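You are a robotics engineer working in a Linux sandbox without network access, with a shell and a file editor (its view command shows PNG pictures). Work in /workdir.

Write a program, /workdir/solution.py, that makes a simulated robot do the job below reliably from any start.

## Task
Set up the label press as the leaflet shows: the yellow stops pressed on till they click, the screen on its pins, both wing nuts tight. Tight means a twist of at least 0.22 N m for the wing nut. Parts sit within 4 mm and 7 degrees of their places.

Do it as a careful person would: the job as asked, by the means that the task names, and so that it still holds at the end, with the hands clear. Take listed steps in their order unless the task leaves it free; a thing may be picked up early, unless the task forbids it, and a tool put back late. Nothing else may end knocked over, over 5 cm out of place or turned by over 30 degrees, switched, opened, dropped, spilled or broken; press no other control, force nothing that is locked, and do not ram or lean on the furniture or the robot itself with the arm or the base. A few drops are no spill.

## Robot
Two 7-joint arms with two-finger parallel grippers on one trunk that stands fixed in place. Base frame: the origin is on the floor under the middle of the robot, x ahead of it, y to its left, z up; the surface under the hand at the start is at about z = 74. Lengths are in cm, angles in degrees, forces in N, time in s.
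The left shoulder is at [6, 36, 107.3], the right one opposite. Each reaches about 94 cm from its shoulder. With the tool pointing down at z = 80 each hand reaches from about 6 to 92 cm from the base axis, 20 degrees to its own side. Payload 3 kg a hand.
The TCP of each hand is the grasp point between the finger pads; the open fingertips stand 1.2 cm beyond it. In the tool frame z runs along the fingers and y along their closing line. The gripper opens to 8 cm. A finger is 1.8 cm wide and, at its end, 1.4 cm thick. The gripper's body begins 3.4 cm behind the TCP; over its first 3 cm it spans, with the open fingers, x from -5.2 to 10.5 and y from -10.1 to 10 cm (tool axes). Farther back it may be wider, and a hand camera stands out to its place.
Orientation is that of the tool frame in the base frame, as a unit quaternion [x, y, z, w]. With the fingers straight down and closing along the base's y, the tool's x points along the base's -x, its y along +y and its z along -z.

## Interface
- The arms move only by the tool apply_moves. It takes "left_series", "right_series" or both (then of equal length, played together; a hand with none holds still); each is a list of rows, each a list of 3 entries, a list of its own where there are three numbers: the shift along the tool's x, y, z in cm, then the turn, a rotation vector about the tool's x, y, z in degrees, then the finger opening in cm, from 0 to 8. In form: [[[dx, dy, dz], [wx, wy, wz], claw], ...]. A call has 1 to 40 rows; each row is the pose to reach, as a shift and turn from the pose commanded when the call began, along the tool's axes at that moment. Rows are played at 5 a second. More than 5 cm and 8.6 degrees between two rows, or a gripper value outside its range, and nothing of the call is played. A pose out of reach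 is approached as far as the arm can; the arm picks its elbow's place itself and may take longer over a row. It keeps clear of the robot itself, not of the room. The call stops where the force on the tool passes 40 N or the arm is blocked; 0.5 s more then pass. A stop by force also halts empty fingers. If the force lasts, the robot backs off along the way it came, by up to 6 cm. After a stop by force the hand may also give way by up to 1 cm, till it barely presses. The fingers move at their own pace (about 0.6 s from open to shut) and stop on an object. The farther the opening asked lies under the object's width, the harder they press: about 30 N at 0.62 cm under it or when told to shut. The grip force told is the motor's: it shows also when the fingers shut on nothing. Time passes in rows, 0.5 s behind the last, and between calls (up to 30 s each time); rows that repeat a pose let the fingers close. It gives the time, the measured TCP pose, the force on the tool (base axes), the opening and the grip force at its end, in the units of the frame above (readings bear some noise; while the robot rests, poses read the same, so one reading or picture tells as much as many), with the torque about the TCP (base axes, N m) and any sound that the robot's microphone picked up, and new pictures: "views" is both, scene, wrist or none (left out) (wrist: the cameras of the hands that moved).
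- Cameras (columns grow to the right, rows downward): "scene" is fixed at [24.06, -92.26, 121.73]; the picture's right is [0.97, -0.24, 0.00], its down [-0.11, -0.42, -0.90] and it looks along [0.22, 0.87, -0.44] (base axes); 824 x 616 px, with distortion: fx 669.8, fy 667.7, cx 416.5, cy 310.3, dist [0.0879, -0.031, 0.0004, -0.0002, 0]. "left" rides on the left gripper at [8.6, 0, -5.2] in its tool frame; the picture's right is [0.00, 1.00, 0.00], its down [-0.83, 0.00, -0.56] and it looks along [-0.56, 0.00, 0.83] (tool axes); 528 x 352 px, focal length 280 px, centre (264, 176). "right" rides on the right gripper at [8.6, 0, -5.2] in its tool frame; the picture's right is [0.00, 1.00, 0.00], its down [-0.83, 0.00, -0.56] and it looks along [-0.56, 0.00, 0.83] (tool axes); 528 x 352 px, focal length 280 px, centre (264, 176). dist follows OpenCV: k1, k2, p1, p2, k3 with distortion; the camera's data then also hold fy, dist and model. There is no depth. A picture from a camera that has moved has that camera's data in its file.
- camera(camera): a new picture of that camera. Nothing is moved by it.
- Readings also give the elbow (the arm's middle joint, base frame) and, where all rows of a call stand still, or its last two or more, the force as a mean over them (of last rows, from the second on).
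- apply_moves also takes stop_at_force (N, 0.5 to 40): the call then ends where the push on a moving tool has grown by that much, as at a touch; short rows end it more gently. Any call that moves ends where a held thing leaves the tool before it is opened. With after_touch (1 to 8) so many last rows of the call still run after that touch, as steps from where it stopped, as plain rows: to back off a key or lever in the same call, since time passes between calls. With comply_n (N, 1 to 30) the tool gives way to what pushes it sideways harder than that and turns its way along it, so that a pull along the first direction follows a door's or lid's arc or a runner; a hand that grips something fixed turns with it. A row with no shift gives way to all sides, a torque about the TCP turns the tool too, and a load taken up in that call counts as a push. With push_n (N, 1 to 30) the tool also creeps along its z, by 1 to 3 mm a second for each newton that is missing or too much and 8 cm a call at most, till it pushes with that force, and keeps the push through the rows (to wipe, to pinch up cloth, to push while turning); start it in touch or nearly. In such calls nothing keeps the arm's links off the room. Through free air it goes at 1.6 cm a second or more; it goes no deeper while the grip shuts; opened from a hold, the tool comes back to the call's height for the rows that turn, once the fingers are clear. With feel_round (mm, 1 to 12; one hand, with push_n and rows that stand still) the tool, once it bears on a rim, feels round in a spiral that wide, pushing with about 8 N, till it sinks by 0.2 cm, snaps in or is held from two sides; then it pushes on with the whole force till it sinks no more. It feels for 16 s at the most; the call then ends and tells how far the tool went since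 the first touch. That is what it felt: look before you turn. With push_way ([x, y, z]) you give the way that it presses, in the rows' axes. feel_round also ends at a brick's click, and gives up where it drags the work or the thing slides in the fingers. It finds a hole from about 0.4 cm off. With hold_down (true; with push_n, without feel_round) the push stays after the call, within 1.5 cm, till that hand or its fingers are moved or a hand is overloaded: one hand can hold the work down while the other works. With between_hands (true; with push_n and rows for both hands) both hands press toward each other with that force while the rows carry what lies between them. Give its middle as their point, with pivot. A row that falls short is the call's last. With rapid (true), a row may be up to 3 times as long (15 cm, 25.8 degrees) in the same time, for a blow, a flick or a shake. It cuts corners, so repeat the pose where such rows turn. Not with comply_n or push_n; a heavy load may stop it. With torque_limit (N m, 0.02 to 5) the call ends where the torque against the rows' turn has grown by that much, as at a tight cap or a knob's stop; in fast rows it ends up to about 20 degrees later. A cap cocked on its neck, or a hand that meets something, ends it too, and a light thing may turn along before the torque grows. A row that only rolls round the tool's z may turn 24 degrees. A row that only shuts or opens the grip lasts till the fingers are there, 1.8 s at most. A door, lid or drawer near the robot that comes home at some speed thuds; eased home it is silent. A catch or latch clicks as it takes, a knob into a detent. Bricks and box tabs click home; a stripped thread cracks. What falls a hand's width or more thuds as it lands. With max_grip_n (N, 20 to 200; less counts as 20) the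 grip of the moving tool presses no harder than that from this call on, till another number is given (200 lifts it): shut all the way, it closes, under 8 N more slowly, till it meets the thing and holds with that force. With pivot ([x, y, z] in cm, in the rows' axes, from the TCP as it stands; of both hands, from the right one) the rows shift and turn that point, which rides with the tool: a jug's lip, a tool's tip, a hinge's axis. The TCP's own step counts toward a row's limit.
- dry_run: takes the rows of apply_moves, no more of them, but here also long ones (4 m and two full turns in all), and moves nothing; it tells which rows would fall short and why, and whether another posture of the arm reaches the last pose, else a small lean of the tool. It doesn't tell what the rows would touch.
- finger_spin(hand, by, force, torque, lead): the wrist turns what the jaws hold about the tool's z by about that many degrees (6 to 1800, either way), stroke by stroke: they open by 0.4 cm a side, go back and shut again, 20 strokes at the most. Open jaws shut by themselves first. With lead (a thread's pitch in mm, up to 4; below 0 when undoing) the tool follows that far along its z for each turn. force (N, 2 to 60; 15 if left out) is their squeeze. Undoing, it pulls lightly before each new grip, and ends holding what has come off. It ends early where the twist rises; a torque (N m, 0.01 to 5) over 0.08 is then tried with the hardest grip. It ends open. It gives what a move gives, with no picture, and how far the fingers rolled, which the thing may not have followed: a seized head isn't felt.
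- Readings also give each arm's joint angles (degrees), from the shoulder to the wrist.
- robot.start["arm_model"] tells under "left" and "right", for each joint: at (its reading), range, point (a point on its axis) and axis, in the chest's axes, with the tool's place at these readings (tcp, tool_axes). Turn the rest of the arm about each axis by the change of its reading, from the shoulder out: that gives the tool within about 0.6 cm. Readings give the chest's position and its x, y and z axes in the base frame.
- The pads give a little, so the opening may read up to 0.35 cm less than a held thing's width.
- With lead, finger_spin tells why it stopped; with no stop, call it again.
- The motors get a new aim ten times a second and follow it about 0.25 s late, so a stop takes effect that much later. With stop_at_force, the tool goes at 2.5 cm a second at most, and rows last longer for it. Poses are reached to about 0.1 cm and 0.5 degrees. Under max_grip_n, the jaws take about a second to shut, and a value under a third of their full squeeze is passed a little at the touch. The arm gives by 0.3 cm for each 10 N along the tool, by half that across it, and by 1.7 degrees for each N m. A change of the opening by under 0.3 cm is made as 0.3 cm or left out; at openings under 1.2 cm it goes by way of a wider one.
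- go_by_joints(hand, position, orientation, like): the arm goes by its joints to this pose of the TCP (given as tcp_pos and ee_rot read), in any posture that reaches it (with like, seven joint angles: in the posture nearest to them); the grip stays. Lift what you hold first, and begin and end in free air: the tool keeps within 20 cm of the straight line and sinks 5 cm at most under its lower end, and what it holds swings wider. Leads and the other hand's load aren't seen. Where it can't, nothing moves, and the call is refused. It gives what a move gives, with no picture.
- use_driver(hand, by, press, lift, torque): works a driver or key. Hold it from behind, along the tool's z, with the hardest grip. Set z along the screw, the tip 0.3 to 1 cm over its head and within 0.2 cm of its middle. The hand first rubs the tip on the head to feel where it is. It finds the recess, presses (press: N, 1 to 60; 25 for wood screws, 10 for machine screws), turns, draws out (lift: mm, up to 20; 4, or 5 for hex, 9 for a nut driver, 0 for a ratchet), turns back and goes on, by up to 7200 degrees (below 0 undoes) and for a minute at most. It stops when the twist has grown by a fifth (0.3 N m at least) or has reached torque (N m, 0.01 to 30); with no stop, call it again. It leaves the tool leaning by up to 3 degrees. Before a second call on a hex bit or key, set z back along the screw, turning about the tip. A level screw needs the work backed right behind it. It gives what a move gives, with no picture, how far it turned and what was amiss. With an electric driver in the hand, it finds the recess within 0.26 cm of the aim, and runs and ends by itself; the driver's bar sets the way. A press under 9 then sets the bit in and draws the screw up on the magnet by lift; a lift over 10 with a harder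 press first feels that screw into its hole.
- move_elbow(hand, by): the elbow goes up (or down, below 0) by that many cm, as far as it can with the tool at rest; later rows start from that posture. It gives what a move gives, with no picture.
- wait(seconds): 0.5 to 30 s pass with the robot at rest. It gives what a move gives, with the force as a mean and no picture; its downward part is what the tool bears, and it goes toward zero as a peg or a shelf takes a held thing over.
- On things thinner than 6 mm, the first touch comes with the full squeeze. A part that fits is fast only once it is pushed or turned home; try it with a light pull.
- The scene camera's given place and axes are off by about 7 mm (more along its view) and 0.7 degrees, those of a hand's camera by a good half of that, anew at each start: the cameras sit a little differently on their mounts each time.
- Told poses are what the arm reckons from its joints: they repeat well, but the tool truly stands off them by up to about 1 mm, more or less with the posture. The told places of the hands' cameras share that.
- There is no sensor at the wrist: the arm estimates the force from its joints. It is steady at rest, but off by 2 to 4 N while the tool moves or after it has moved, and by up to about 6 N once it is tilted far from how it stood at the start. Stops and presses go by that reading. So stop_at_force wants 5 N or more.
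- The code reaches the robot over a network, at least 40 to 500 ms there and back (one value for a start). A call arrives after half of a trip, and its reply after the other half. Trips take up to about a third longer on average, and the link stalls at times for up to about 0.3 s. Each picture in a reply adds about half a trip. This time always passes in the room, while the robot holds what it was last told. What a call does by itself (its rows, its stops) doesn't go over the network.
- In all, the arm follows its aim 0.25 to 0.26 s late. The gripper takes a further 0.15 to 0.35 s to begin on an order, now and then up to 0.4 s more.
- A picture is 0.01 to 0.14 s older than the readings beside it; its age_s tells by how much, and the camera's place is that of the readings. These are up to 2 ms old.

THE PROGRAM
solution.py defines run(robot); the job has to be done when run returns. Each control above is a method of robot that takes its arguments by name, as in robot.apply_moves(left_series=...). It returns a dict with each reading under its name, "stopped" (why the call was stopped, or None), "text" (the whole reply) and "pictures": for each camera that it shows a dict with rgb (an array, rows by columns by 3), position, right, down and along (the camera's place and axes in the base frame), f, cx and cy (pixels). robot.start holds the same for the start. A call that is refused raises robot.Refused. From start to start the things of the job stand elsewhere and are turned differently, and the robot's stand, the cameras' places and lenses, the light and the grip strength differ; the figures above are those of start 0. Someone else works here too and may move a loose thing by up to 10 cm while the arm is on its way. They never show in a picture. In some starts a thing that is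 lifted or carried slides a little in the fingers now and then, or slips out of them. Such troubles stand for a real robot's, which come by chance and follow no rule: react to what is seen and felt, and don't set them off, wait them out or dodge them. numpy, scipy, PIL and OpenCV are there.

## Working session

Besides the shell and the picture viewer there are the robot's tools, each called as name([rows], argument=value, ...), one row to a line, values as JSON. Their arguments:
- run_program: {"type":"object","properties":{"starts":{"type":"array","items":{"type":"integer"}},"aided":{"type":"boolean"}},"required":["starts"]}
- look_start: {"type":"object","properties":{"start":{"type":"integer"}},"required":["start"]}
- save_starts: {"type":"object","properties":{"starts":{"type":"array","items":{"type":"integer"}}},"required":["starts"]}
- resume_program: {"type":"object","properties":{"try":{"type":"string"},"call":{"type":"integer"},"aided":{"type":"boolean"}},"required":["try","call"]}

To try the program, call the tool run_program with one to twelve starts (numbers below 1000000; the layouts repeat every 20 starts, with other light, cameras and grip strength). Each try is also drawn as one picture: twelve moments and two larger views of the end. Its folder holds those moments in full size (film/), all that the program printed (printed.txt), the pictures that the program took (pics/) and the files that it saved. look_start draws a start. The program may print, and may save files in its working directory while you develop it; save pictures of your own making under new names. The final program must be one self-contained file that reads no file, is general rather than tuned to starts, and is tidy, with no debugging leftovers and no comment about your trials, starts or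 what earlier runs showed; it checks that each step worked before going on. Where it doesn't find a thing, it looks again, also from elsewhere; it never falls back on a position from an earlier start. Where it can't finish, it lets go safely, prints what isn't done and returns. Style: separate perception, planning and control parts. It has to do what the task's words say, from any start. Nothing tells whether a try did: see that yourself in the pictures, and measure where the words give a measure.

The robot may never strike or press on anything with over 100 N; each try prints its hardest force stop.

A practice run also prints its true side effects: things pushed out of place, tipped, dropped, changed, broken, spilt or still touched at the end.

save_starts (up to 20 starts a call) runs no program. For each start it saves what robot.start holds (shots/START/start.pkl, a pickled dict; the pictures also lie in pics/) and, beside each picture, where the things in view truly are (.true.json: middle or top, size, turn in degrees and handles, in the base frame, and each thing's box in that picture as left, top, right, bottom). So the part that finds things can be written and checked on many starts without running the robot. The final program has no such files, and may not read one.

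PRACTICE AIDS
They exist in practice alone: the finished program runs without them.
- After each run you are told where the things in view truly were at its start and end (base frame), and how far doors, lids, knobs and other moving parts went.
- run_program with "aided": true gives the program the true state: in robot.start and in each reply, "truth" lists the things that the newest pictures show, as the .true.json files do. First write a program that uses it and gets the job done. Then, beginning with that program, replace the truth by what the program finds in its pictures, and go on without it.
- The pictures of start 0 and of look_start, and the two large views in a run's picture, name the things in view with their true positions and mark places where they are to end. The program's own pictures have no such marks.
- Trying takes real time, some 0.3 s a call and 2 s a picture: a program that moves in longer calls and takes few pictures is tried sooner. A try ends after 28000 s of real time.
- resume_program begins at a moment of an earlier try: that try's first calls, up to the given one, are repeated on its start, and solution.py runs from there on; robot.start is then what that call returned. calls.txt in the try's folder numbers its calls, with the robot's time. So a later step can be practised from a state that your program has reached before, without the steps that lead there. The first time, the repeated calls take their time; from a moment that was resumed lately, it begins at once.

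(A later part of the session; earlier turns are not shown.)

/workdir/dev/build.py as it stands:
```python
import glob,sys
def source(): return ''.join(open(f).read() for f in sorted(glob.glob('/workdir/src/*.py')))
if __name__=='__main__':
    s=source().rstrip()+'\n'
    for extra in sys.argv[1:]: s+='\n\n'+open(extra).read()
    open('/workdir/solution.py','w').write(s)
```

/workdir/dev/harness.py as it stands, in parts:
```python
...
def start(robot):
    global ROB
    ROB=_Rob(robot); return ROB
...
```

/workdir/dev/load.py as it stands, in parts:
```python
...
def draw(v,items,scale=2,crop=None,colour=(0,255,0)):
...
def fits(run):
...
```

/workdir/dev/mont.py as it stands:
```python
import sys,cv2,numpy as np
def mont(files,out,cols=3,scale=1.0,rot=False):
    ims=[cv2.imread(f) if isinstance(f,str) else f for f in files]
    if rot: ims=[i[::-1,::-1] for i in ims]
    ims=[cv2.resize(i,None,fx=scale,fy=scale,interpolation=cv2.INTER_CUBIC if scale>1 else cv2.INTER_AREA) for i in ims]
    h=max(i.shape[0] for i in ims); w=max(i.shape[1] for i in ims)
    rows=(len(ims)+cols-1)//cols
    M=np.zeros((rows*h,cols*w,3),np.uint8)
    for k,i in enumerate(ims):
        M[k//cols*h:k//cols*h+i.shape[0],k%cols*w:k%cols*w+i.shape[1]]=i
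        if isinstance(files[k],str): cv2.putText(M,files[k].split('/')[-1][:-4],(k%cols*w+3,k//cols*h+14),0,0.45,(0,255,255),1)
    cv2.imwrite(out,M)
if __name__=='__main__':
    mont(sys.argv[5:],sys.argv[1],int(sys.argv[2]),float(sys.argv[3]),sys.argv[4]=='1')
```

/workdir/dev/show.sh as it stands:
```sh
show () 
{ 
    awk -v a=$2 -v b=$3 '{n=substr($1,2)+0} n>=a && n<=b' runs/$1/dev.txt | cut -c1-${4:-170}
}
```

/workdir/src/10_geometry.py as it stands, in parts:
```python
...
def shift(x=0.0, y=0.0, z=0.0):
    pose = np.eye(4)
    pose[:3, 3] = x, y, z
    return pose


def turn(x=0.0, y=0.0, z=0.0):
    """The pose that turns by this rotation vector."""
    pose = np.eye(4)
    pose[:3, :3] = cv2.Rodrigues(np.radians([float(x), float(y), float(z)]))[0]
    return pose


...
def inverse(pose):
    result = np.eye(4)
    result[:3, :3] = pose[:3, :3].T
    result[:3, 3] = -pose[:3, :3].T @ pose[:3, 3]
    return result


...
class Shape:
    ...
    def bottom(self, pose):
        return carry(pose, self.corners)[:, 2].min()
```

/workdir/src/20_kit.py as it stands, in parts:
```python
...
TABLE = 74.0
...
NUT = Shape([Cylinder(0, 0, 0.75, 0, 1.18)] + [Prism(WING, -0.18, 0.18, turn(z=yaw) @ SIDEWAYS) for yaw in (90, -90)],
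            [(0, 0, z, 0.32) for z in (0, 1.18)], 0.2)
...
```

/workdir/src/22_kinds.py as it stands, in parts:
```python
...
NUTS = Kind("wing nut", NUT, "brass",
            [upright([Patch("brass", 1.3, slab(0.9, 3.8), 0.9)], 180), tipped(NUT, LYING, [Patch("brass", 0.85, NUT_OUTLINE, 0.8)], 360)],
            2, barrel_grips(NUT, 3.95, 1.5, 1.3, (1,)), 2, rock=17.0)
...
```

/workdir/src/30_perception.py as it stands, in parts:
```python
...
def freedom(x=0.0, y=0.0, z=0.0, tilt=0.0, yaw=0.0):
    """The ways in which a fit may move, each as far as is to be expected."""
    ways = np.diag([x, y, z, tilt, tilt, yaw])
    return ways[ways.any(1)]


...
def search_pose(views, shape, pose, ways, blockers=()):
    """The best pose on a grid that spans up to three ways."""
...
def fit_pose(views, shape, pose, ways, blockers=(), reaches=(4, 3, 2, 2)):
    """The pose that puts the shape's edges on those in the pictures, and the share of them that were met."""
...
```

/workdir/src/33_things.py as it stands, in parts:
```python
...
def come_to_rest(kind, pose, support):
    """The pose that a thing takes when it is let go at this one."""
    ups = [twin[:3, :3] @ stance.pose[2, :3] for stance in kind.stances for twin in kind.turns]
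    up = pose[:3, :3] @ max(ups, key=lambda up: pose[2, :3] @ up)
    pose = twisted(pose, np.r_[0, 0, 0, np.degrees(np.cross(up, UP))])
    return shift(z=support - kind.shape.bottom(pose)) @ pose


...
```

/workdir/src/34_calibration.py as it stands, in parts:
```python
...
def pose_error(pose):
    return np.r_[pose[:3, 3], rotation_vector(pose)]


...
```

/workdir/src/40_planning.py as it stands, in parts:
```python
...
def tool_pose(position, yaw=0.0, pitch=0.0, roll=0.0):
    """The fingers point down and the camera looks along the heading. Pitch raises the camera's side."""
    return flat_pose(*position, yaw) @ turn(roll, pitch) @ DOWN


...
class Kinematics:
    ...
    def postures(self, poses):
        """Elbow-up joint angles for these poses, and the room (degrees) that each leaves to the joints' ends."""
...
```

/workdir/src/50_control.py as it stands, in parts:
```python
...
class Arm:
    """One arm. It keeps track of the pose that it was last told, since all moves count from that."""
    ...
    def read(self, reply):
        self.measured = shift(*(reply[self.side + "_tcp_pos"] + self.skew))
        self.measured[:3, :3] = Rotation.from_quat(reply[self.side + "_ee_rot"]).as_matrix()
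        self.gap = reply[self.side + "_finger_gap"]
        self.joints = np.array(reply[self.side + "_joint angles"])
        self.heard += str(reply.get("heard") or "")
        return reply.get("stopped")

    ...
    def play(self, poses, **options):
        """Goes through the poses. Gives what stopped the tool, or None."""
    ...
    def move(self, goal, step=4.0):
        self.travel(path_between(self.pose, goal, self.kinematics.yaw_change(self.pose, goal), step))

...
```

```bash
cd /workdir; cat src/30_perception.py src/32_detection.py
```

```text
# ======================================================================================
# Perception
# ======================================================================================

class Camera:
    """What has been learnt about a hand's camera at this start."""

    def __init__(self):
        self.correction = np.eye(4)
        self.bias = np.eye(4)
        self.table_colour = None


class View:
    """A picture from a hand's camera."""

    def __init__(self, picture, camera, opening):
        self.picture, self.camera, self.opening, self.load = picture, camera, opening, []
        self.rgb = np.asarray(picture["rgb"])
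        self.size = np.array(self.rgb.shape[1::-1])
        self.focal = picture["f"]
        self.centre = np.array([picture["cx"], picture["cy"]]) - 0.5
        self.told = shift(*picture["position"])
        self.told[:3, :3] = Rotation.from_matrix(np.c_[picture["right"], picture["down"], picture["along"]]).as_matrix()

    def renewed(self):
        """The same picture, for use after its camera was corrected."""
        return View(self.picture, self.camera, self.opening)

    @cached_property
    def contrast(self):
        root = np.sqrt(self.rgb.astype(np.float32) + 8)
        return cv2.GaussianBlur(2 * root - root.mean(2, keepdims=True), (0, 0), 0.6)

    @property
    def tints(self):
        red, green, blue = np.moveaxis(np.log(cv2.GaussianBlur(self.rgb.astype(np.float32), (0, 0), 0.7) + 6), 2, 0)
        return np.dstack([red - green, blue - green, green])

    @cached_property
    def masks(self):
        return {colour: mask.astype(np.float16) for colour, mask in colour_masks(self).items()}

    @cached_property
    def rays(self):
        """The way in which each pixel looks."""
        pixels = np.dstack(np.meshgrid(*map(np.arange, self.size)))
        return (np.dstack([(pixels - self.centre) / self.focal, np.ones(pixels.shape[:2])]) @ self.pose[:3, :3].T).astype(np.float32)

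    @cached_property
    def weight(self):
        """How finely each pixel shows the table: 1 from 30 cm."""
        nearness = np.maximum(-self.rays[..., 2], 0) * 30 / (self.pose[2, 3] - TABLE)
        return nearness ** 2 * (nearness > 0.4)

    @property
    def pose(self):
        return self.camera.bias @ self.told @ self.camera.correction

    @property
    def tool(self):
        return self.camera.bias @ self.told @ inverse(MOUNT)

    def project(self, points):
        """The pixels of these points, and their depths."""
        local = carry(inverse(self.pose), points)
        return self.centre + self.focal * local[..., :2] / np.maximum(local[..., 2:], 0.1), local[..., 2]

    def shows(self, pixels, depths, border=0):
        return (depths > 2) & (pixels >= border).all(-1) & (pixels <= self.size - 1 - border).all(-1)

    def cover(self, shape, pose):
        """The pixels that a shape fills."""
        mask = np.zeros(self.rgb.shape[:2], np.uint8)
        for solid in shape.solids:
            pixels, depths = self.project(carry(pose, solid.corners))
            if depths.min() < 1 < depths.max():
                pixels, depths = self.project(carry(pose, solid.outline(solid.corners[0], 0.5)[:, :3]))
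            pixels = pixels[depths > 1]
            if len(pixels) > 2:
                cv2.fillConvexPoly(mask, cv2.convexHull(np.round(pixels * 8).astype(np.int32)), 1, shift=3)
        return mask > 0

    @cached_property
    def finger_cover(self):
        return self.cover(fingers(self.opening, 0.25), self.tool)


# ---- Fitting a shape to the edges in pictures ----

class EdgeScan:
    """The picture's contrast across each visible edge point of a shape."""

    STEP = 0.5

    def __init__(self, view, shape, pose, reach, blockers):
        eye = view.pose[:3, 3]
        own_eye = carry(inverse(pose), eye)
        outline = shape.outline(own_eye)
        points = carry(pose, outline[:, :3])
        pixels, depths = view.project(points)
        tangents = view.project(points + 0.01 * outline[:, 3:] @ pose[:3, :3].T)[0] - pixels
        keep = view.shows(pixels, depths, 4) & (np.linalg.norm(tangents, axis=1) * depths > 0.0025 * view.focal)
        load = [body for body in view.load if body[0] is not shape]
        for other, other_pose in [(shape, pose), (fingers(view.opening, 0.08), view.tool), *load, *blockers]:
            back = inverse(other_pose)
            if keep.any():
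                keep[keep] = ~other.hides(carry(back, points[keep]), carry(back, eye))
        self.count = int(keep.sum())
        if not self.count:
            return
        points, pixels, depths, tangents = points[keep], pixels[keep], depths[keep], unit(tangents[keep])
        normals = np.c_[-tangents[:, 1], tangents[:, 0]]
        slope = np.c_[normals * view.focal, -(normals * (pixels - view.centre)).sum(1)] / depths[:, None]
        slope = slope @ view.pose[:3, :3].T
        self.jacobian = np.c_[slope, np.radians(np.cross(points - pose[:3, 3], slope))]
        offsets = np.arange(-reach - 1, reach + 1.01, self.STEP)
        lanes = []
        for lane in (-1, 0, 1):
            grid = ((pixels + lane * tangents)[:, None] + offsets[:, None] * normals[:, None]).astype(np.float32)
            lanes.append(cv2.remap(view.contrast, grid[..., 0], grid[..., 1], cv2.INTER_CUBIC, None, cv2.BORDER_REPLICATE))
        profile = sum(lanes) / 3
        self.offsets = offsets[1:-1]
        self.across = np.linalg.norm(profile[:, 2:] - profile[:, :-2], axis=2)
        self.along = np.linalg.norm(lanes[2] - lanes[0], axis=2)[:, 1:-1] / 2

    def votes(self, twists):
        """How well the edges would be met after each of these small moves."""
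        response = np.sqrt(np.clip((self.across - self.along - 0.15) / 2.5, 0, 1))
        response = ndimage.gaussian_filter1d(response, 1.5, axis=1)
        columns = np.round((twists @ self.jacobian.T - self.offsets[0]) / self.STEP).astype(int)
        return response[np.arange(self.count), np.clip(columns, 0, len(self.offsets) - 1)].sum(1)

    def matches(self):
        """For each point: the offset of the likeliest edge, and how clear that edge is."""
        strength = self.across
        peaks = (strength[:, 1:-1] >= strength[:, 2:]) & (strength[:, 1:-1] > strength[:, :-2])
        merit = peaks * strength[:, 1:-1] * np.exp(-0.5 * (self.offsets[1:-1] / (0.6 * self.offsets[-2])) ** 2)
        rows, best = np.arange(self.count), merit.argmax(1) + 1
        before, peak, after = strength[rows, best - 1], strength[rows, best], strength[rows, best + 1]
        nudge = np.clip(0.5 * (before - after) / np.minimum(before - 2 * peak + after, -1e-6), -1, 1)
        clarity = np.clip((peak - 0.5 * self.along[rows, best] - 0.3) / 1.2, 0, 1) * peaks.any(1)
        return self.offsets[best] + self.STEP * nudge, clarity


def twisted(pose, twist):
    """The pose after a shift and a turn about its own origin, both along the base's axes."""
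    result = turn(*twist[3:]) @ pose
    result[:3, 3] = pose[:3, 3] + twist[:3]
    return result


def freedom(x=0.0, y=0.0, z=0.0, tilt=0.0, yaw=0.0):
    """The ways in which a fit may move, each as far as is to be expected."""
    ways = np.diag([x, y, z, tilt, tilt, yaw])
    return ways[ways.any(1)]


def scan_edges(views, shape, pose, reach, blockers):
    scans = [EdgeScan(view, shape, pose, reach, blockers) for view in views]
    return [scan for scan in scans if scan.count]


def search_pose(views, shape, pose, ways, blockers=()):
    """The best pose on a grid that spans up to three ways."""
    scans = scan_edges(views, shape, pose, 2, blockers)
    if not scans:
        return pose
    spans = np.max([np.abs(scan.jacobian @ ways.T).max(0) for scan in scans], axis=0)
    axes = [np.linspace(-1, 1, 2 * int(np.clip(span / 1.3, 1, 10)) + 1) for span in spans]
    steps = np.array(list(itertools.product(*axes)))
    scans = scan_edges(views, shape, pose, int(min(np.linalg.norm(spans), 50)) + 3, blockers)
    votes = sum(scan.votes(steps @ ways) for scan in scans) * (1 - 0.03 * (steps ** 2).sum(1))
    return twisted(pose, steps[votes.argmax()] @ ways)


def fit_pose(views, shape, pose, ways, blockers=(), reaches=(4, 3, 2, 2)):
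    """The pose that puts the shape's edges on those in the pictures, and the share of them that were met."""
    total, quality = np.zeros(len(ways)), 0.0
    for reach in reaches:
        scans = scan_edges(views, shape, pose, reach, blockers)
        if sum(scan.count for scan in scans) < 8:
            return pose, 0.0
        jacobian = np.vstack([scan.jacobian for scan in scans]) @ ways.T
        offsets, clarity = np.hstack([scan.matches() for scan in scans])
        step = np.zeros(len(ways))
        for _ in range(8):
            weights = clarity / (1 + ((offsets - jacobian @ step) / (0.3 * reach)) ** 2) ** 2
            normal = jacobian.T @ (jacobian * weights[:, None]) + np.eye(len(ways))
            step = np.linalg.solve(normal, jacobian.T @ (weights * offsets) - total)
        total += step
        pose = twisted(pose, step @ ways)
        quality = np.mean((np.abs(offsets - jacobian @ step) < 1) * np.minimum(1, 2 * clarity))
    return pose, float(quality)



# ---- Colours ----

def table_colour(views):
    """The table's colour for one camera, as the logarithms of red / green, blue / green and green."""
    pixels = np.vstack([view.tints[::4, ::4][~view.finger_cover[::4, ::4]] for view in views])
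    blueness = pixels[:, 1] - pixels[:, 0]
    pixels = pixels[(blueness > 0.03) & (blueness < 0.6) & (pixels[:, 0] < 0.03) & (pixels[:, 1] > -0.02) & (pixels[:, 2] > 4)]
    return np.median(pixels, axis=0)


def ramp(values, start, end):
    return np.clip((values - start) / (end - start), 0, 1)


def colour_masks(view):
    """How surely each pixel has each of the colours that matter."""
    red, blue, light = np.moveaxis(view.tints - view.camera.table_colour.astype(np.float32), 2, 0)
    warmth = red - blue
    table = ramp(np.abs(warmth), 0.16, 0.08) * ramp(np.abs(red + blue), 0.16, 0.08) * ramp(light, -1.1, -0.8)
    yellow = ramp(blue + 1.3 * red, -0.2, -0.36) * ramp(blue, -0.45, -0.65) * ramp(red, -0.05, 0.05)
    glare = ramp(view.rgb[..., 0].astype(np.float32), 238, 250)
    glint = np.maximum(ramp(light, 0.2, 0.35), glare) * ramp(warmth, 0.1, 0.2) * ramp(red, 0.3, 0.22)
    return {
        "table": table,
        "other": 1 - table,
        "red": ramp(red + 0.8 * blue, 0.25, 0.4) * ramp(red, 0.35, 0.5),
        "wood": ramp(blue, -0.25, -0.35) * ramp(red + 0.12 * glare, 0.15, 0.25) * ramp(red + 0.8 * blue, 0.4, 0.25) * (1 - yellow),
        "yellow": yellow,
        "brass": np.maximum(yellow, glint),
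        "green": ramp(red, -0.2, -0.35) * ramp(blue, 0.1, 0.0),
        "pale": ramp(warmth, 0.06, 0.12) * ramp(warmth, 0.62, 0.5) * ramp(light, -0.7, -0.4) * ramp(red, -0.05, 0.0),
        "dark": np.maximum(ramp(light, -0.6, -0.9), ramp(red, 0.02, 0.07) * ramp(light, 0.0, -0.25))
                * ramp(warmth, 0.4, 0.27) * ramp(red, -0.2, -0.1),
    }


# ---- Finding things in a chart of the table ----

class Chart:
    """Views laid over each other on a grid, as seen from above."""

    def __init__(self, views, low, high, cell, blockers=()):
        self.views, self.low, self.cell = views, np.array(low, float), cell
        self.weights = [view.weight * ~np.any([view.finger_cover] + [view.cover(*blocker) for blocker in blockers], axis=0)
                        for view in views]
        self.size = np.ceil((np.array(high) - low) / cell).astype(int)
        self.points = self.low + cell * np.dstack(np.meshgrid(*map(np.arange, self.size)))
        self.layers = {}
        self.allowed = np.ones(self.size[::-1], bool)

    def keep_within(self, polygon, margin):
        inside = cv2.fillConvexPoly(np.zeros(self.allowed.shape, np.uint8), np.int32((polygon - self.low) / self.cell), 1)
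        self.allowed = cv2.distanceTransform(inside, cv2.DIST_L2, 3) * self.cell > margin

    def lay(self, view, image, height):
        """A picture as it falls on the level plane at this height."""
        back = inverse(view.pose)
        lens = np.array([[view.focal, 0, view.centre[0]], [0, view.focal, view.centre[1]], [0, 0, 1]])
        plane = np.c_[back[:3, :2] * self.cell, carry(back, (*self.low, height))]
        return cv2.warpPerspective(image.astype(np.float32), lens @ plane, tuple(self.size),
                                   flags=cv2.INTER_LINEAR | cv2.WARP_INVERSE_MAP)

    def layer(self, colour, height):
        """The share of the views that show this colour at each cell, and how well the cell is seen."""
        if (colour, height) not in self.layers:
            seen = sum(self.lay(view, weight, height) for view, weight in zip(self.views, self.weights))
            shown = sum(self.lay(view, weight * view.masks[colour], height) for view, weight in zip(self.views, self.weights))
            self.layers[colour, height] = shown / (seen + 1e-3), seen
        return self.layers[colour, height]

    def stencil(self, patch, yaw):
        """A patch's inside and the halo round it."""
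        corners = patch.polygon @ turn(z=yaw)[:2, :2].T / self.cell
        half = int(np.abs(corners).max() + patch.halo / self.cell) + 2
        inside = np.zeros((2 * half + 1,) * 2, np.uint8)
        cv2.fillPoly(inside, [np.round((corners + half) * 16).astype(np.int32)], 1, shift=4)
        gap = cv2.distanceTransform(1 - inside, cv2.DIST_L2, 3) * self.cell
        return inside.astype(np.float32), ((gap > 0.4 * patch.halo) & (gap <= patch.halo)).astype(np.float32)

    def score(self, patches, support, yaw):
        total = 0.0
        for patch in patches:
            layer = self.layer(patch.colour, support + patch.height)[0]
            inside, halo = self.stencil(patch, yaw)
            total = total + cv2.filter2D(layer, -1, inside / inside.sum() - halo / max(1, halo.sum()), borderType=cv2.BORDER_CONSTANT)
        return total / len(patches)

    def find(self, patches, support, yaws, spacing, count=6, least=0.3):
        """The best places for a thing with these patches: (score, pose)."""
        scores = np.array([self.score(patches, support, yaw) for yaw in yaws])
        best, found = scores.max(0) * self.allowed, []
        while len(found) < count and best.max() > least:
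            cell = np.unravel_index(best.argmax(), best.shape)
            found.append((best[cell], flat_pose(*self.points[cell], support, yaws[scores[(slice(None), *cell)].argmax()])))
            best[np.linalg.norm(self.points - self.points[cell], axis=2) < spacing] = 0
        return found
```

```bash
cd /workdir; cat > dev/x_joint.py <<'EOF'
def run(robot):
    robot=start(robot); arm=Arm(robot,'right'); k=arm.kinematics
    def byj(T):
        like=k.postures([T])[0][0]; t0=robot.last['t']; c=_time.time()
        try: r=robot.go_by_joints(hand='right',position=T[:3,3].tolist(),orientation=Rotation.from_matrix(T[:3,:3]).as_quat().tolist(),like=like.tolist())
        except robot.Refused as e: print('refused',e); return
        arm.read(r); arm.pose=T.copy()
        print('dt',round(r['t']-t0,1),'real',round(_time.time()-c,1),'like',like.round(),'got',arm.joints.round(),'miss',pose_error(inverse(T)@arm.measured),r.get('stopped'))
        return r
    arm.move(tool_pose((55,-30,100),0)); print(arm.joints.round())
    arm.move(tool_pose((55,-30,100),140)); print(arm.joints.round(),k.postures([arm.pose])[0].round())
    r=byj(arm.pose); print(r['text'][:200],'...',r['text'][-400:])
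    arm.move(tool_pose((55,-30,100),-130)); print(arm.joints.round(),k.postures([arm.pose])[0].round())
    byj(arm.pose)
    byj(tool_pose((45,5,100),120))
    byj(tool_pose((41,-32,95),30,0))
    try:
        arm.move(tool_pose((41,-32,90),30,-33)); print(arm.joints.round(),k.postures([arm.pose])[0].round())
        arm.move(tool_pose((41,-32,100),0,0)); print(arm.joints.round(),k.postures([arm.pose])[0].round())
    except Setback as e: print(e,arm.joints.round())
    byj(tool_pose((55,-30,103),0))
    arm.play([shift(z=-1)@arm.pose]); print(pose_error(inverse(arm.pose)@arm.measured))
EOF
python3 dev/build.py dev/harness.py dev/x_joint.py; grep -h "SLID" runs/02[1-4]*/dev.txt | cut -c1-100 | head -40; . dev/show.sh; show 024_start26 270 345 170
```

```text
[268] slide_between SLID [0.  0.  0.2] 1.6
[270] slide_between SLID [0.  0.  0.2] 1.6
[592] slide_between SLID [-0.01  0.    0.52] -23.0
[599] slide_between SLID [-0.01 -0.    0.51] -22.6
[132] slide_between SLID [-0.07 -0.    0.57] -14.4
[137] slide_between SLID [-0.08  0.    0.6 ] -14.9
[292] slide_between SLID [ 0.01 -0.    0.69] 0.5
[294] slide_between SLID [-0.   -0.   -0.44] -16.0
[270] elbow [  6. -23. -36. 145. -16.  55. -19.]
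[272] recheck screen q 0.76 cert 9.8 [63.62 35.91 75.  ] [63.6, 36.0, 75.0]
[275] lower 8.0 short 0.05 miss [0.04 0.01] F [ 0.  -0.1  0.1]
[276] set_opening 0.0 gap 1.98 grip 21.3
[277] take in hand off nominal [ 0.06 -0.01 -0.07]
[278]   ! apply_moves stopped in row 7 (left hand): the held thing left the tool; the commanded pose is now the measured one 
[278] t: 680.1 left_tcp_pos: [57.3, 37.37, 85.09] left_ee_rot: [-0.625, 0.781, 0.002, 0.002] left_ft_force: [0.3, 0.2, -0.1] left_ft_torque: [0.19, 0.09, -0.17] left_fing
[278] left FELL SHORT at [57.2 37.3 85.1] yaw 77 pitch -0 goal [57.  13.5 86.6] yaw -0 pitch -0 21 joints [ 15.  17. -16. 135.   8.  29.  70.] [ -1.  16.  -0. 135.  -1.  
[279] mount SETBACK the screen is not where it was
[283] look_near screen [57.25 37.3  75.  ] True [array([60.2 , 36.79, 75.  ])]
[283] next_transfer screen  left [66.6 35.8 75.9] yaw 82 pitch 0 c0 -> [56.9  0.5 79.7] yaw -0 pitch 0 c0 FINAL
[285] recheck screen q 0.80 cert 9.6 [60.17 36.78 75.  ] [60.3, 36.9, 75.0]
[288] lower 8.0 short 0.02 miss [-0.05 -0.02] F [ 0.1 -1.1  0.3]
[289] set_opening 0.0 gap 1.98 grip 21.1
[290] take in hand off nominal [0.01 0.01 0.05]
[292] slide_between SLID [ 0.01 -0.    0.69] 0.5
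[294] slide_between SLID [-0.   -0.   -0.44] -16.0
[297] lower 8.0 short 1.59 miss [0.02 0.01] F [ 0.2 -0.9  1.1]
[299] lower 18 short 0.77 miss [ 0.26 -0.05] F [ 0.4 -0.7  0.6]
[299] insert MISSED
[302] lower 8.0 short 0.78 miss [0.06 0.05] F [ 0.1 -1.4  0.1]
[303] lower 18 short 0.79 miss [0.11 0.01] F [-2.  -1.8  1.3]
[303] insert MISSED
[307] lower 8.0 short 0.75 miss [ 0.13 -0.01] F [1.3 1.4 1.2]
[308] lower 18 short 0.74 miss [ 0.13 -0.01] F [-2.   4.9 15. ]
[308] insert MISSED
[311] lower 8.0 short 1.37 miss [ 0.   -0.02] F [-0.1 -0.5  0.4]
[312] lower 18 short 1.30 miss [ 0.07 -0.14] F [-0.3 -1.   2.6]
[312] insert MISSED
[315] lower 8.0 short 1.30 miss [-0.01  0.04] F [ 0.3 -0.4  0.9]
[316] lower 18 short 1.27 miss [-0.01 -0.06] F [-1.4 -0.3  3.1]
[316] insert MISSED
[319] lower 8.0 short 1.32 miss [ 0.11 -0.02] F [ 0.2 -0.4  0.4]
[322] lower 18 short 0.64 miss [ 0.27 -0.39] F [-4.7  0.5 18.1]
[322] insert MISSED
[325] lower 8.0 short 0.78 miss [0.12 0.04] F [-0.2 -1.5  0.5]
[326] lower 18 short 0.72 miss [ 0.11 -0.  ] F [-1.7 -0.6 14.1]
[326] insert MISSED
[329] lower 8.0 short 1.24 miss [ 0.01 -0.03] F [ 0.3 -0.5  1.2]
[330] lower 18 short 1.24 miss [ 0.03 -0.05] F [0.7 0.1 1.9]
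[330] insert MISSED
[333] lower 8.0 short 0.83 miss [ 0.   -0.01] F [ 0.1 -0.2  1.3]
[334] lower 18 short 0.20 miss [-0.04 -0.06] F [ 0.5 -2.9  4. ]
[338] confirm True  [(0.63, array([-0.02,  0.17]))]
[338] == checkpoint step 7
[338] next_transfer clamp bar  right [ 72.1 -20.9  76.5] yaw -79 pitch 0 c0 -> [66.9  7.  81.1] yaw 90 pitch 0 c3 FINAL
[340] elbow [ -6. -21. -26. 145. -11.  54. -24.]
[342] recheck clamp bar q 0.64 cert 0.0 [ 72.08 -20.91  75.5 ] [72.2, -20.9, 75.5]
[345] lower 8.0 short -0.08 miss [-0.03  0.01] F [ 1.1 -0.8 -0.3]
```

run_program(starts=[0])

```text
start 0: the program ran to its end; ended at 33 s after 11 calls; force stops 0; side effects: none; picture: runs/025_start0/film.png
truly, at the start (base frame, cm): white platen middle [53.4, 44.8, 75.0], turned 48.0 degrees; rubber screen rest middle [28.2, -19.6, 75.1], turned 96.0 degrees; rubber screen rest middle [30.8, -24.5, 75.1], turned -11.0 degrees; printing screen middle [49.6, 24.0, 75.0], turned -89.0 degrees; clamp bar middle [60.7, -26.2, 75.5], turned -91.0 degrees; thick washer middle [59.0, -37.4, 75.3], turned -91.0 degrees; counterweight middle [35.6, 23.4, 74.6], turned -146.0 degrees; thick washer middle [58.9, -42.8, 75.3], turned -91.0 degrees; counterweight middle [27.4, 22.7, 74.6], turned -141.0 degrees; squeegee middle [43.8, -30.6, 77.0], turned 18.0 degrees; ink pot middle [59.9, 12.1, 76.8], turned -179.0 degrees; yellow lay stop middle [58.6, -4.4, 74.7], turned -72.0 degrees; yellow lay stop middle [29.7, -13.3, 74.7], turned -126.0 degrees; yellow lay stop middle [29.8, -6.6, 74.7], turned 64.0 degrees; wing nut middle [29.1, 4.0, 74.7], turned -63.0 degrees; wing nut middle [31.8, -45.5, 74.7], turned -65.0 degrees
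truly, at the end (base frame, cm): white platen middle [53.4, 44.8, 75.0], turned 48.0 degrees; rubber screen rest middle [28.2, -19.6, 75.1], turned 96.0 degrees; rubber screen rest middle [30.8, -24.5, 75.1], turned -11.0 degrees; printing screen middle [49.6, 24.0, 75.0], turned -89.0 degrees; clamp bar middle [60.7, -26.2, 75.5], turned -91.0 degrees; thick washer middle [59.0, -37.4, 75.3], turned -91.0 degrees; counterweight middle [35.6, 23.4, 74.6], turned -146.0 degrees; thick washer middle [58.9, -42.8, 75.3], turned -91.0 degrees; counterweight middle [27.4, 22.7, 74.6], turned -141.0 degrees; squeegee middle [43.8, -30.6, 77.0], turned 18.0 degrees; ink pot middle [59.9, 12.1, 76.8], turned -179.0 degrees; yellow lay stop middle [58.6, -4.4, 74.7], turned -72.0 degrees; yellow lay stop middle [29.7, -13.3, 74.7], turned -126.0 degrees; yellow lay stop middle [29.8, -6.6, 74.7], turned 64.0 degrees; wing nut middle [29.1, 4.0, 74.7], turned -63.0 degrees; wing nut middle [31.8, -45.5, 74.7], turned -65.0 degrees
[  8.  -4.  -1. 134.   0.  50.   7.]
[  12.   -4.   -5.  134.   -1.   50. -133.] [[   7.   -4.   -0.  135.   -0.   49. -133.]]
dt 1.1 real 1.8 like [   7.   -4.   -0.  135.   -0.   49. -133.] got [  12.   -4.   -5.  134.   -1.   50. -133.] miss [-0.01  0.02  0.05 -0.25 -0.03 -0.12] None
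t: 7.8
left_tcp_pos: [61.13, 32.17, 102.54]
left_ee_rot: [-0.001, 1.0, 0.0, -0.001]
left_ft_force: [0.4, -0.8, 0.8]
left_ft_torque: [0.13, 0.05, -0.01]
left_finger_gap: 8.01
left_gripper_force: 0.1
le ... ht_tcp_pos: [54.98, -30.01, 99.95]
right_ee_rot: [0.94, -0.341, -0.001, 0.002]
right_ft_force: [1.5, 1.3, 0.3]
right_ft_torque: [-0.19, 0.01, -0.11]
right_finger_gap: 8.01
right_gripper_force: 0.0
right_joint angles: [11.8, -3.9, -4.7, 134.5, -0.6, 49.5, -132.7]
right_elbow: [12.0, -35.4, 139.41]
chest position: [-0.01, -0.01, 107.28]
chest axes: [[1.0, 0.0, 0.0], [0.0, 1.0, 0.0], [0.0, 0.0, 1.0]]
[  98.  -53.  -81.  130.  -56.   73. -184.] [[   7.   -4.   -0.  135.   -0.   49. -223.]]
dt 0.9 real 1.8 like [   7.   -4.   -0.  135.   -0.   49. -223.] got [  98.  -52.  -81.  130.  -55.   72. -184.] miss [ 0.01  0.02 -0.01 -0.31 -0.15  0.1 ] None
dt 3.6 real 2.7 like [ 46.   8.  -0. 120.  -0.  52. -74.] got [ 48.   8.  -1. 120.   0.  52. -74.] miss [-0.06  0.03  0.05 -0.06 -0.1  -0.1 ] None
dt 2.9 real 2.2 like [  7. -23.  -0. 163.  -0.  40. -23.] got [  7. -23.  -0. 162.  -0.  40. -24.] miss [-0.12  0.03  0.   -0.08 -0.14 -0.16] None
[ 81. -37. -69. 173.  61. -25. -89.] [[  23.  -13.   -9.  164.  114.    7. -128.]]
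the right arm did not get through [  75.  -10.  -63.  140.  163.  -33. -167.]
dt 5.7 real 4.0 like [  7.  -6.  -0. 132.  -0.  54.   7.] got [ 13.  -6.  -6. 132.  -1.  54.   8.] miss [-0.01 -0.04  0.05  0.    0.    0.23] None
[-0.01  0.   -0.03  0.    0.11  0.23]
```

```bash
cd /workdir; . dev/show.sh; grep -n checkpoint runs/024_start22/dev.txt | tr '\n' ' '; echo; show 024_start22 385 720 150 | grep -v "elbow\|take in hand\|stroke" | cut -c1-150 | head -130
```

```text
6:[56] == checkpoint step 0 32:[106] == checkpoint step 1 57:[156] == checkpoint step 2 82:[204] == checkpoint step 3 90:[222] == checkpoint step 4 98:[239] == checkpoint step 5 107:[258] == checkpoint step 6 117:[276] == checkpoint step 7 126:[297] == checkpoint step 8 134:[316] == checkpoint step 9 142:[335] == checkpoint step 10 201:[511] == checkpoint step 11 319:[811] == checkpoint step 12 327:[828] == checkpoint step 13 335:[845] == checkpoint step 14 348:[872] == checkpoint step 15 
[386] lower 8.0 short 0.25 miss [-0.05  0.02] F [-0.4  0.7 -1. ]
[388] set_opening 0.0 gap 1.04 grip 29.0
[391] take SETBACK the wing nut is not where it was
[395] look_near wing nut [ 52.17 -63.23  74.79] True [array([ 46.37, -58.14,  74.75]), array([ 50.79, -62.49,  74.75])]
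[395] next_transfer wing nut  right [ 46.4 -57.9  75.3] yaw -91 pitch 0 c0 -> [ 41.8 -61.2  75.3] yaw 30 pitch 0 c0 
[397] recheck wing nut q 0.63 cert 0.0 [ 46.37 -58.06  74.75] [46.4, -58.0, 74.7]
[401] lower 8.0 short 0.40 miss [ 0.03 -0.02] F [-0.5  0.   0.4]
[403] set_opening 0.0 gap 3.8 grip 29.1
[407] lower 8.0 short 0.05 miss [0.03 0.01] F [-1.2 -0.3 -0.4]
[410] next_transfer wing nut  right [ 41.4 -61.4  75.6] yaw 29 pitch -32 c3 -> [ 42.5 -61.8  75.9] yaw -60 pitch 53 c3 
[413] recheck wing nut q 0.66 cert 0.0 [ 42.07 -61.09  74.75] [42.1, -61.0, 74.7]
[417] lower 8.0 short 0.32 miss [-0.06  0.02] F [-3.9 -0.5 -1. ]
[419]   ! apply_moves stopped in row 1 (right hand): the force on the tool passed its limit at 40 N (the readings are from after the stop); the comman
[419] set_opening 0.0 gap 0.0 grip 22.2
[422] take SETBACK the wing nut is not where it was
[426] look_near wing nut [ 42.13 -61.05  74.7 ] True [array([ 50.79, -62.49,  74.75]), array([ 44.15, -57.  ,  75.05])]
[426] next_transfer wing nut  right [ 50.5 -63.2  75.6] yaw -110 pitch 52 c3 -> [ 51.3 -63.5  75.9] yaw 30 pitch -33 c3 
[429] recheck wing nut q 0.65 cert 0.0 [ 50.79 -62.5   74.75] [50.8, -62.4, 74.7]
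[433] lower 8.0 short 0.42 miss [-0.05 -0.04] F [-1.2 -0.7  0.5]
[435] set_opening 0.0 gap 0.0 grip 19.6
[438] take SETBACK the wing nut is not where it was
[442] look_near wing nut [ 50.78 -62.54  74.63] True [array([ 44.15, -57.  ,  75.05]), array([ 51.13, -60.52,  74.75])]
[442] next_transfer wing nut  right [ 44.1 -57.   75.9] yaw 52 pitch 0 c4 -> [62.  -8.1 82.5] yaw -0 pitch 0 c0 FINAL
[444] recheck wing nut q 0.63 cert 0.0 [ 44.1  -57.01  75.05] [44.2, -56.9, 75.0]
[447] lower 8.0 short -0.08 miss [-0.04  0.04] F [-0.1  0.4  2.2]
[448] set_opening 0.0 gap 3.87 grip 29.2
[457] lower 8.0 short 0.47 miss [-0.01  0.  ] F [-1.5 -0.2 -0.1]
[462] engage True 
[507]   ! apply_moves stopped in row 17 (right hand): the torque grew by the amount asked; the commanded pose is now the measured one 
[508]   ! apply_moves stopped in row 3 (right hand): the torque grew by the amount asked; the commanded pose is now the measured one 
[511] tighten
[511] == checkpoint step 11
[511] next_transfer wing nut  right [ 51.8 -60.9  75.6] yaw -28 pitch 52 c3 -> [ 49.3 -63.5  75.9] yaw 30 pitch -33 c3 
[514] recheck wing nut q 0.77 cert 0.0 [ 51.35 -60.28  74.75] [51.4, -60.2, 74.7]
[518] lower 8.0 short 0.41 miss [0.11 0.04] F [-2.3  1.7  1.1]
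[520] set_opening 0.0 gap 0.0 grip 21.4
[523] take SETBACK the wing nut is not where it was
[529] look_near wing nut [ 51.35 -60.31  74.65] True [array([ 49.46, -56.52,  74.75])]
[529] next_transfer wing nut  right [ 49.5 -56.7  75.5] yaw -60 pitch 20 c22 -> [ 52.2 -37.   75.5] yaw 30 pitch 20 c8 
[531] recheck wing nut q 0.42 cert 0.0 [ 49.42 -56.62  74.75] [49.5, -56.5, 74.7]
[535] lower 8.0 short 0.46 miss [ 0.04 -0.04] F [-0.2 -1.7 -0.4]
[537] set_opening 0.0 gap 3.82 grip 29.1
[541] lower 8.0 short 0.13 miss [0.06 0.05] F [0.  2.5 3.8]
[544] next_transfer wing nut  right [ 52.3 -36.9  75.3] yaw -55 pitch 0 c3 -> [ 51.8 -36.9  75.3] yaw 60 pitch 0 c3 
[546] recheck SETBACK the wing nut is not where it was
[546] take SETBACK the wing nut is not where it was
[550] look_near wing nut [ 52.1  -37.04  74.75] True [array([ 52.13, -36.94,  74.75])]
[550] next_transfer wing nut  right [ 51.9 -37.1  75.3] yaw 28 pitch 0 c0 -> [ 51.8 -37.2  75.3] yaw 30 pitch 0 c0 
[552] recheck wing nut q 0.43 cert 0.0 [ 52.11 -36.95  74.75] [52.2, -36.8, 74.7]
[556] lower 8.0 short 0.41 miss [-0.02  0.03] F [-0.8 -0.3 -1.1]
[558] set_opening 0.0 gap 3.9 grip 29.1
[562] lower 8.0 short 0.02 miss [ 0.02 -0.01] F [-1.9 -0.9  0.5]
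[565] next_transfer wing nut  right [ 51.8 -37.3  75.3] yaw 28 pitch -0 c0 -> [ 51.8 -37.2  75.3] yaw 30 pitch 0 c0 
[567] recheck wing nut q 0.42 cert 0.0 [ 51.92 -37.17  74.75] [52.0, -37.0, 74.7]
[571] lower 8.0 short 0.34 miss [-0.01  0.02] F [-1.4  1.4  2.1]
[573] set_opening 0.0 gap 3.9 grip 29.1
[577] lower 8.0 short 0.07 miss [ 0.02 -0.01] F [-2.   0.6  1.9]
[580] next_transfer wing nut  right [ 51.3 -37.5  75.6] yaw 31 pitch -32 c3 -> [ 44.5 -61.8  75.9] yaw -60 pitch 53 c3 
[583] recheck wing nut q 0.36 cert 0.0 [ 51.9  -37.15  74.75] [52.1, -37.0, 74.7]
[587] lower 8.0 short 0.37 miss [-0.08 -0.03] F [-3.9 -2.5  0.3]
[589] set_opening 0.0 gap 3.85 grip 29.0
[592] slide_between SLID [-0.01  0.    0.52] -23.0
[594] lower 8.0 short 1.61 miss [-0.02  0.09] F [1.7 1.1 2. ]
[594] set_down SETBACK the spot for the wing nut is taken
[599] slide_between SLID [-0.01 -0.    0.51] -22.6
[600] lower 8.0 short -0.03 miss [ 0.05 -0.02] F [-1.8 -0.1 -2.6]
[603] next_transfer wing nut  right [ 51.5 -37.5  75.6] yaw 31 pitch -32 c3 -> [ 56.9 -63.1  75.9] yaw -0 pitch 53 c3 
[605] recheck wing nut q 0.70 cert 0.0 [ 52.05 -37.48  74.75] [52.1, -37.4, 74.7]
[609] lower 8.0 short 0.35 miss [-0.08  0.03] F [-1.5 -1.7  1.5]
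[611] set_opening 0.0 gap 0.0 grip 22.2
[614] take SETBACK the wing nut is not where it was
[618] look_near wing nut [ 52.16 -37.42  74.67] True [array([ 54.57, -37.55,  74.75])]
[618] next_transfer wing nut  right [ 54.3 -37.6  75.3] yaw 17 pitch 0 c0 -> [ 55.8 -63.2  75.3] yaw 30 pitch 0 c0 
[620] recheck wing nut q 0.77 cert 0.0 [ 54.67 -37.52  74.75] [54.6, -37.5, 74.7]
[624] lower 8.0 short 0.43 miss [0.01 0.02] F [-2.5  1.2  1.4]
[626] set_opening 0.0 gap 3.77 grip 29.5
[630] lower 8.0 short 0.05 miss [0.03 0.04] F [-1.1 -0.7  1.3]
[633] next_transfer wing nut  right [ 55.4 -63.5  75.6] yaw 29 pitch -32 c3 -> [ 54.8 -37.5  75.9] yaw -30 pitch 53 c7 
[635] recheck wing nut q 0.66 cert 0.0 [ 55.83 -63.14  74.75] [55.9, -63.0, 74.7]
[638] lower 8.0 short 0.29 miss [-0.04 -0.03] F [-3.  -0.4  6.7]
[640]   ! apply_moves stopped in row 1 (right hand): the force on the tool passed its limit at 40 N (the readings are from after the stop); the comman
[640] set_opening 0.0 gap 0.0 grip 22.3
[643] take SETBACK the wing nut is not where it was
[648] look_near wing nut [ 55.9  -63.08  74.7 ] True [array([ 58.97, -62.61,  74.75])]
[648] next_transfer wing nut  right [ 58.8 -63.3  75.6] yaw 76 pitch -32 c3 -> [ 54.8 -37.5  75.9] yaw -30 pitch 53 c7 
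[650] recheck wing nut q 0.73 cert 0.0 [ 58.95 -62.7   74.75] [59.0, -62.5, 74.7]
[653] lower 8.0 short 0.31 miss [ 0.  -0.1] F [-1.  -0.5  7.3]
[655] set_opening 0.0 gap 0.0 grip 22.4
[658] take SETBACK the wing nut is not where it was
[663] look_near wing nut [ 58.98 -62.62  74.7 ] True [array([ 57.99, -59.56,  74.75])]
[663] next_transfer wing nut  right [ 58.  -59.3  75.3] yaw -82 pitch 0 c1 -> [ 69.8 -65.1  75.3] yaw -0 pitch 0 c0 
[666] recheck wing nut q 0.61 cert 0.0 [ 58.01 -59.54  74.75] [58.0, -59.4, 74.7]
[670] lower 8.0 short 0.36 miss [-0.02  0.03] F [-1.5 -1.2  1.5]
[672] set_opening 0.0 gap 3.77 grip 29.3
[676] lower 8.0 short 0.10 miss [0.07 0.01] F [-1.1 -2.3  1.9]
[679] next_transfer wing nut  right [ 69.4 -65.1  75.6] yaw -0 pitch -32 c3 -> [ 54.8 -37.5  75.9] yaw -30 pitch 53 c7 
[682] recheck wing nut q 0.69 cert 0.0 [ 70.04 -65.09  74.75] [70.1, -64.9, 74.7]
[686] lower 8.0 short 0.30 miss [-0.04  0.02] F [-3.4 -1.9  4.6]
[688] set_opening 0.0 gap 0.0 grip 22.3
[691] take SETBACK the wing nut is not where it was
[695] look_near wing nut [ 70.08 -65.07  74.72] True [array([ 73.94, -63.59,  74.75])]
[695] next_transfer wing nut  right [ 74.2 -63.5  75.3] yaw 27 pitch 0 c2 -> [ 58.3 -63.1  75.3] yaw -0 pitch 0 c0 
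[697] recheck SETBACK the wing nut is not where it was
[697] take SETBACK the wing nut is not where it was
[701] look_near wing nut [ 73.94 -63.59  74.75] True [array([ 73.95, -63.6 ,  74.75])]
[701] next_transfer wing nut  right [ 73.7 -63.7  75.3] yaw 114 pitch 0 c5 -> [ 58.3 -62.9  75.3] yaw -60 pitch 0 c3 
[703] recheck wing nut q 0.45 cert 0.0 [ 74.19 -63.48  74.75] [74.0, -63.5, 74.7]
[707] lower 8.0 short 0.38 miss [0.03 0.02] F [-0.3 -0.2  0.3]
[709] set_opening 0.0 gap 1.56 grip 29.1
[713] lower 8.0 short 0.07 miss [0.02 0.01] F [ 0.1 -1.9  4.1]
[716] next_transfer wing nut  right [ 57.7 -63.3  75.6] yaw 30 pitch -32 c3 -> [ 54.8 -37.5  75.9] yaw -30 pitch 53 c7 
[719] recheck wing nut q 0.33 cert 0.0 [ 57.8  -62.89  74.75] [57.8, -62.8, 74.7]
```

```bash
cd /workdir; cat > /tmp/t.py <<'EOF'
exec(open('/workdir/dev/load.py').read())
F=[f for f in fits('024_start22') if f['name']=='NUT' and 528<f['n']<590 and len(f['views'])==2]
ims=[]
for f in F:
    lev=come_to_rest(NUTS,f['pose'],TABLE); res=[]
    up=np.sign(lev[2,0])
    for a in (0,15,20,25,30,35):
        p=lev@shift(z=1.18)@turn(y=-up*a)@shift(z=-1.18); p=shift(z=TABLE-NUT.bottom(p))@p
        g=search_pose(f['views'],NUT,p,freedom(.5,.5,yaw=10)); g,q=fit_pose(f['views'],NUT,g,freedom(.3,.3,yaw=10)); res.append((round(q,2),a,g))
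    q,a,g=max(res,key=lambda r:r[0]); g2,q2=fit_pose(f['views'],NUT,g,freedom(.3,.3,.2,8,8))
    print(f['n'],[r[:2] for r in res],'free',round(q2,2),np.degrees(np.arcsin(g2[2,:3])).round(),round(NUT.bottom(g2)-TABLE,2))
    ims.append(draw(f['views'][1],[(NUT,g2)],3,300))
cv2.imwrite('/tmp/a.png',np.hstack(ims))
EOF
python3 /tmp/t.py
```

```text
533 [(0.4, 0), (0.6, 15), (0.73, 20), (0.74, 25), (0.66, 30), (0.7, 35)] free 0.76 [ 65.  -3. -25.] -0.01
554 [(0.37, 0), (0.41, 15), (0.48, 20), (0.55, 25), (0.64, 30), (0.71, 35)] free 0.69 [ 53.   1. -37.] -0.15
569 [(0.38, 0), (0.48, 15), (0.49, 20), (0.57, 25), (0.62, 30), (0.64, 35)] free 0.66 [ 53.   1. -37.] -0.12
585 [(0.28, 0), (0.46, 15), (0.43, 20), (0.48, 25), (0.63, 30), (0.65, 35)] free 0.69 [ 58.   0. -32.] -0.06
```

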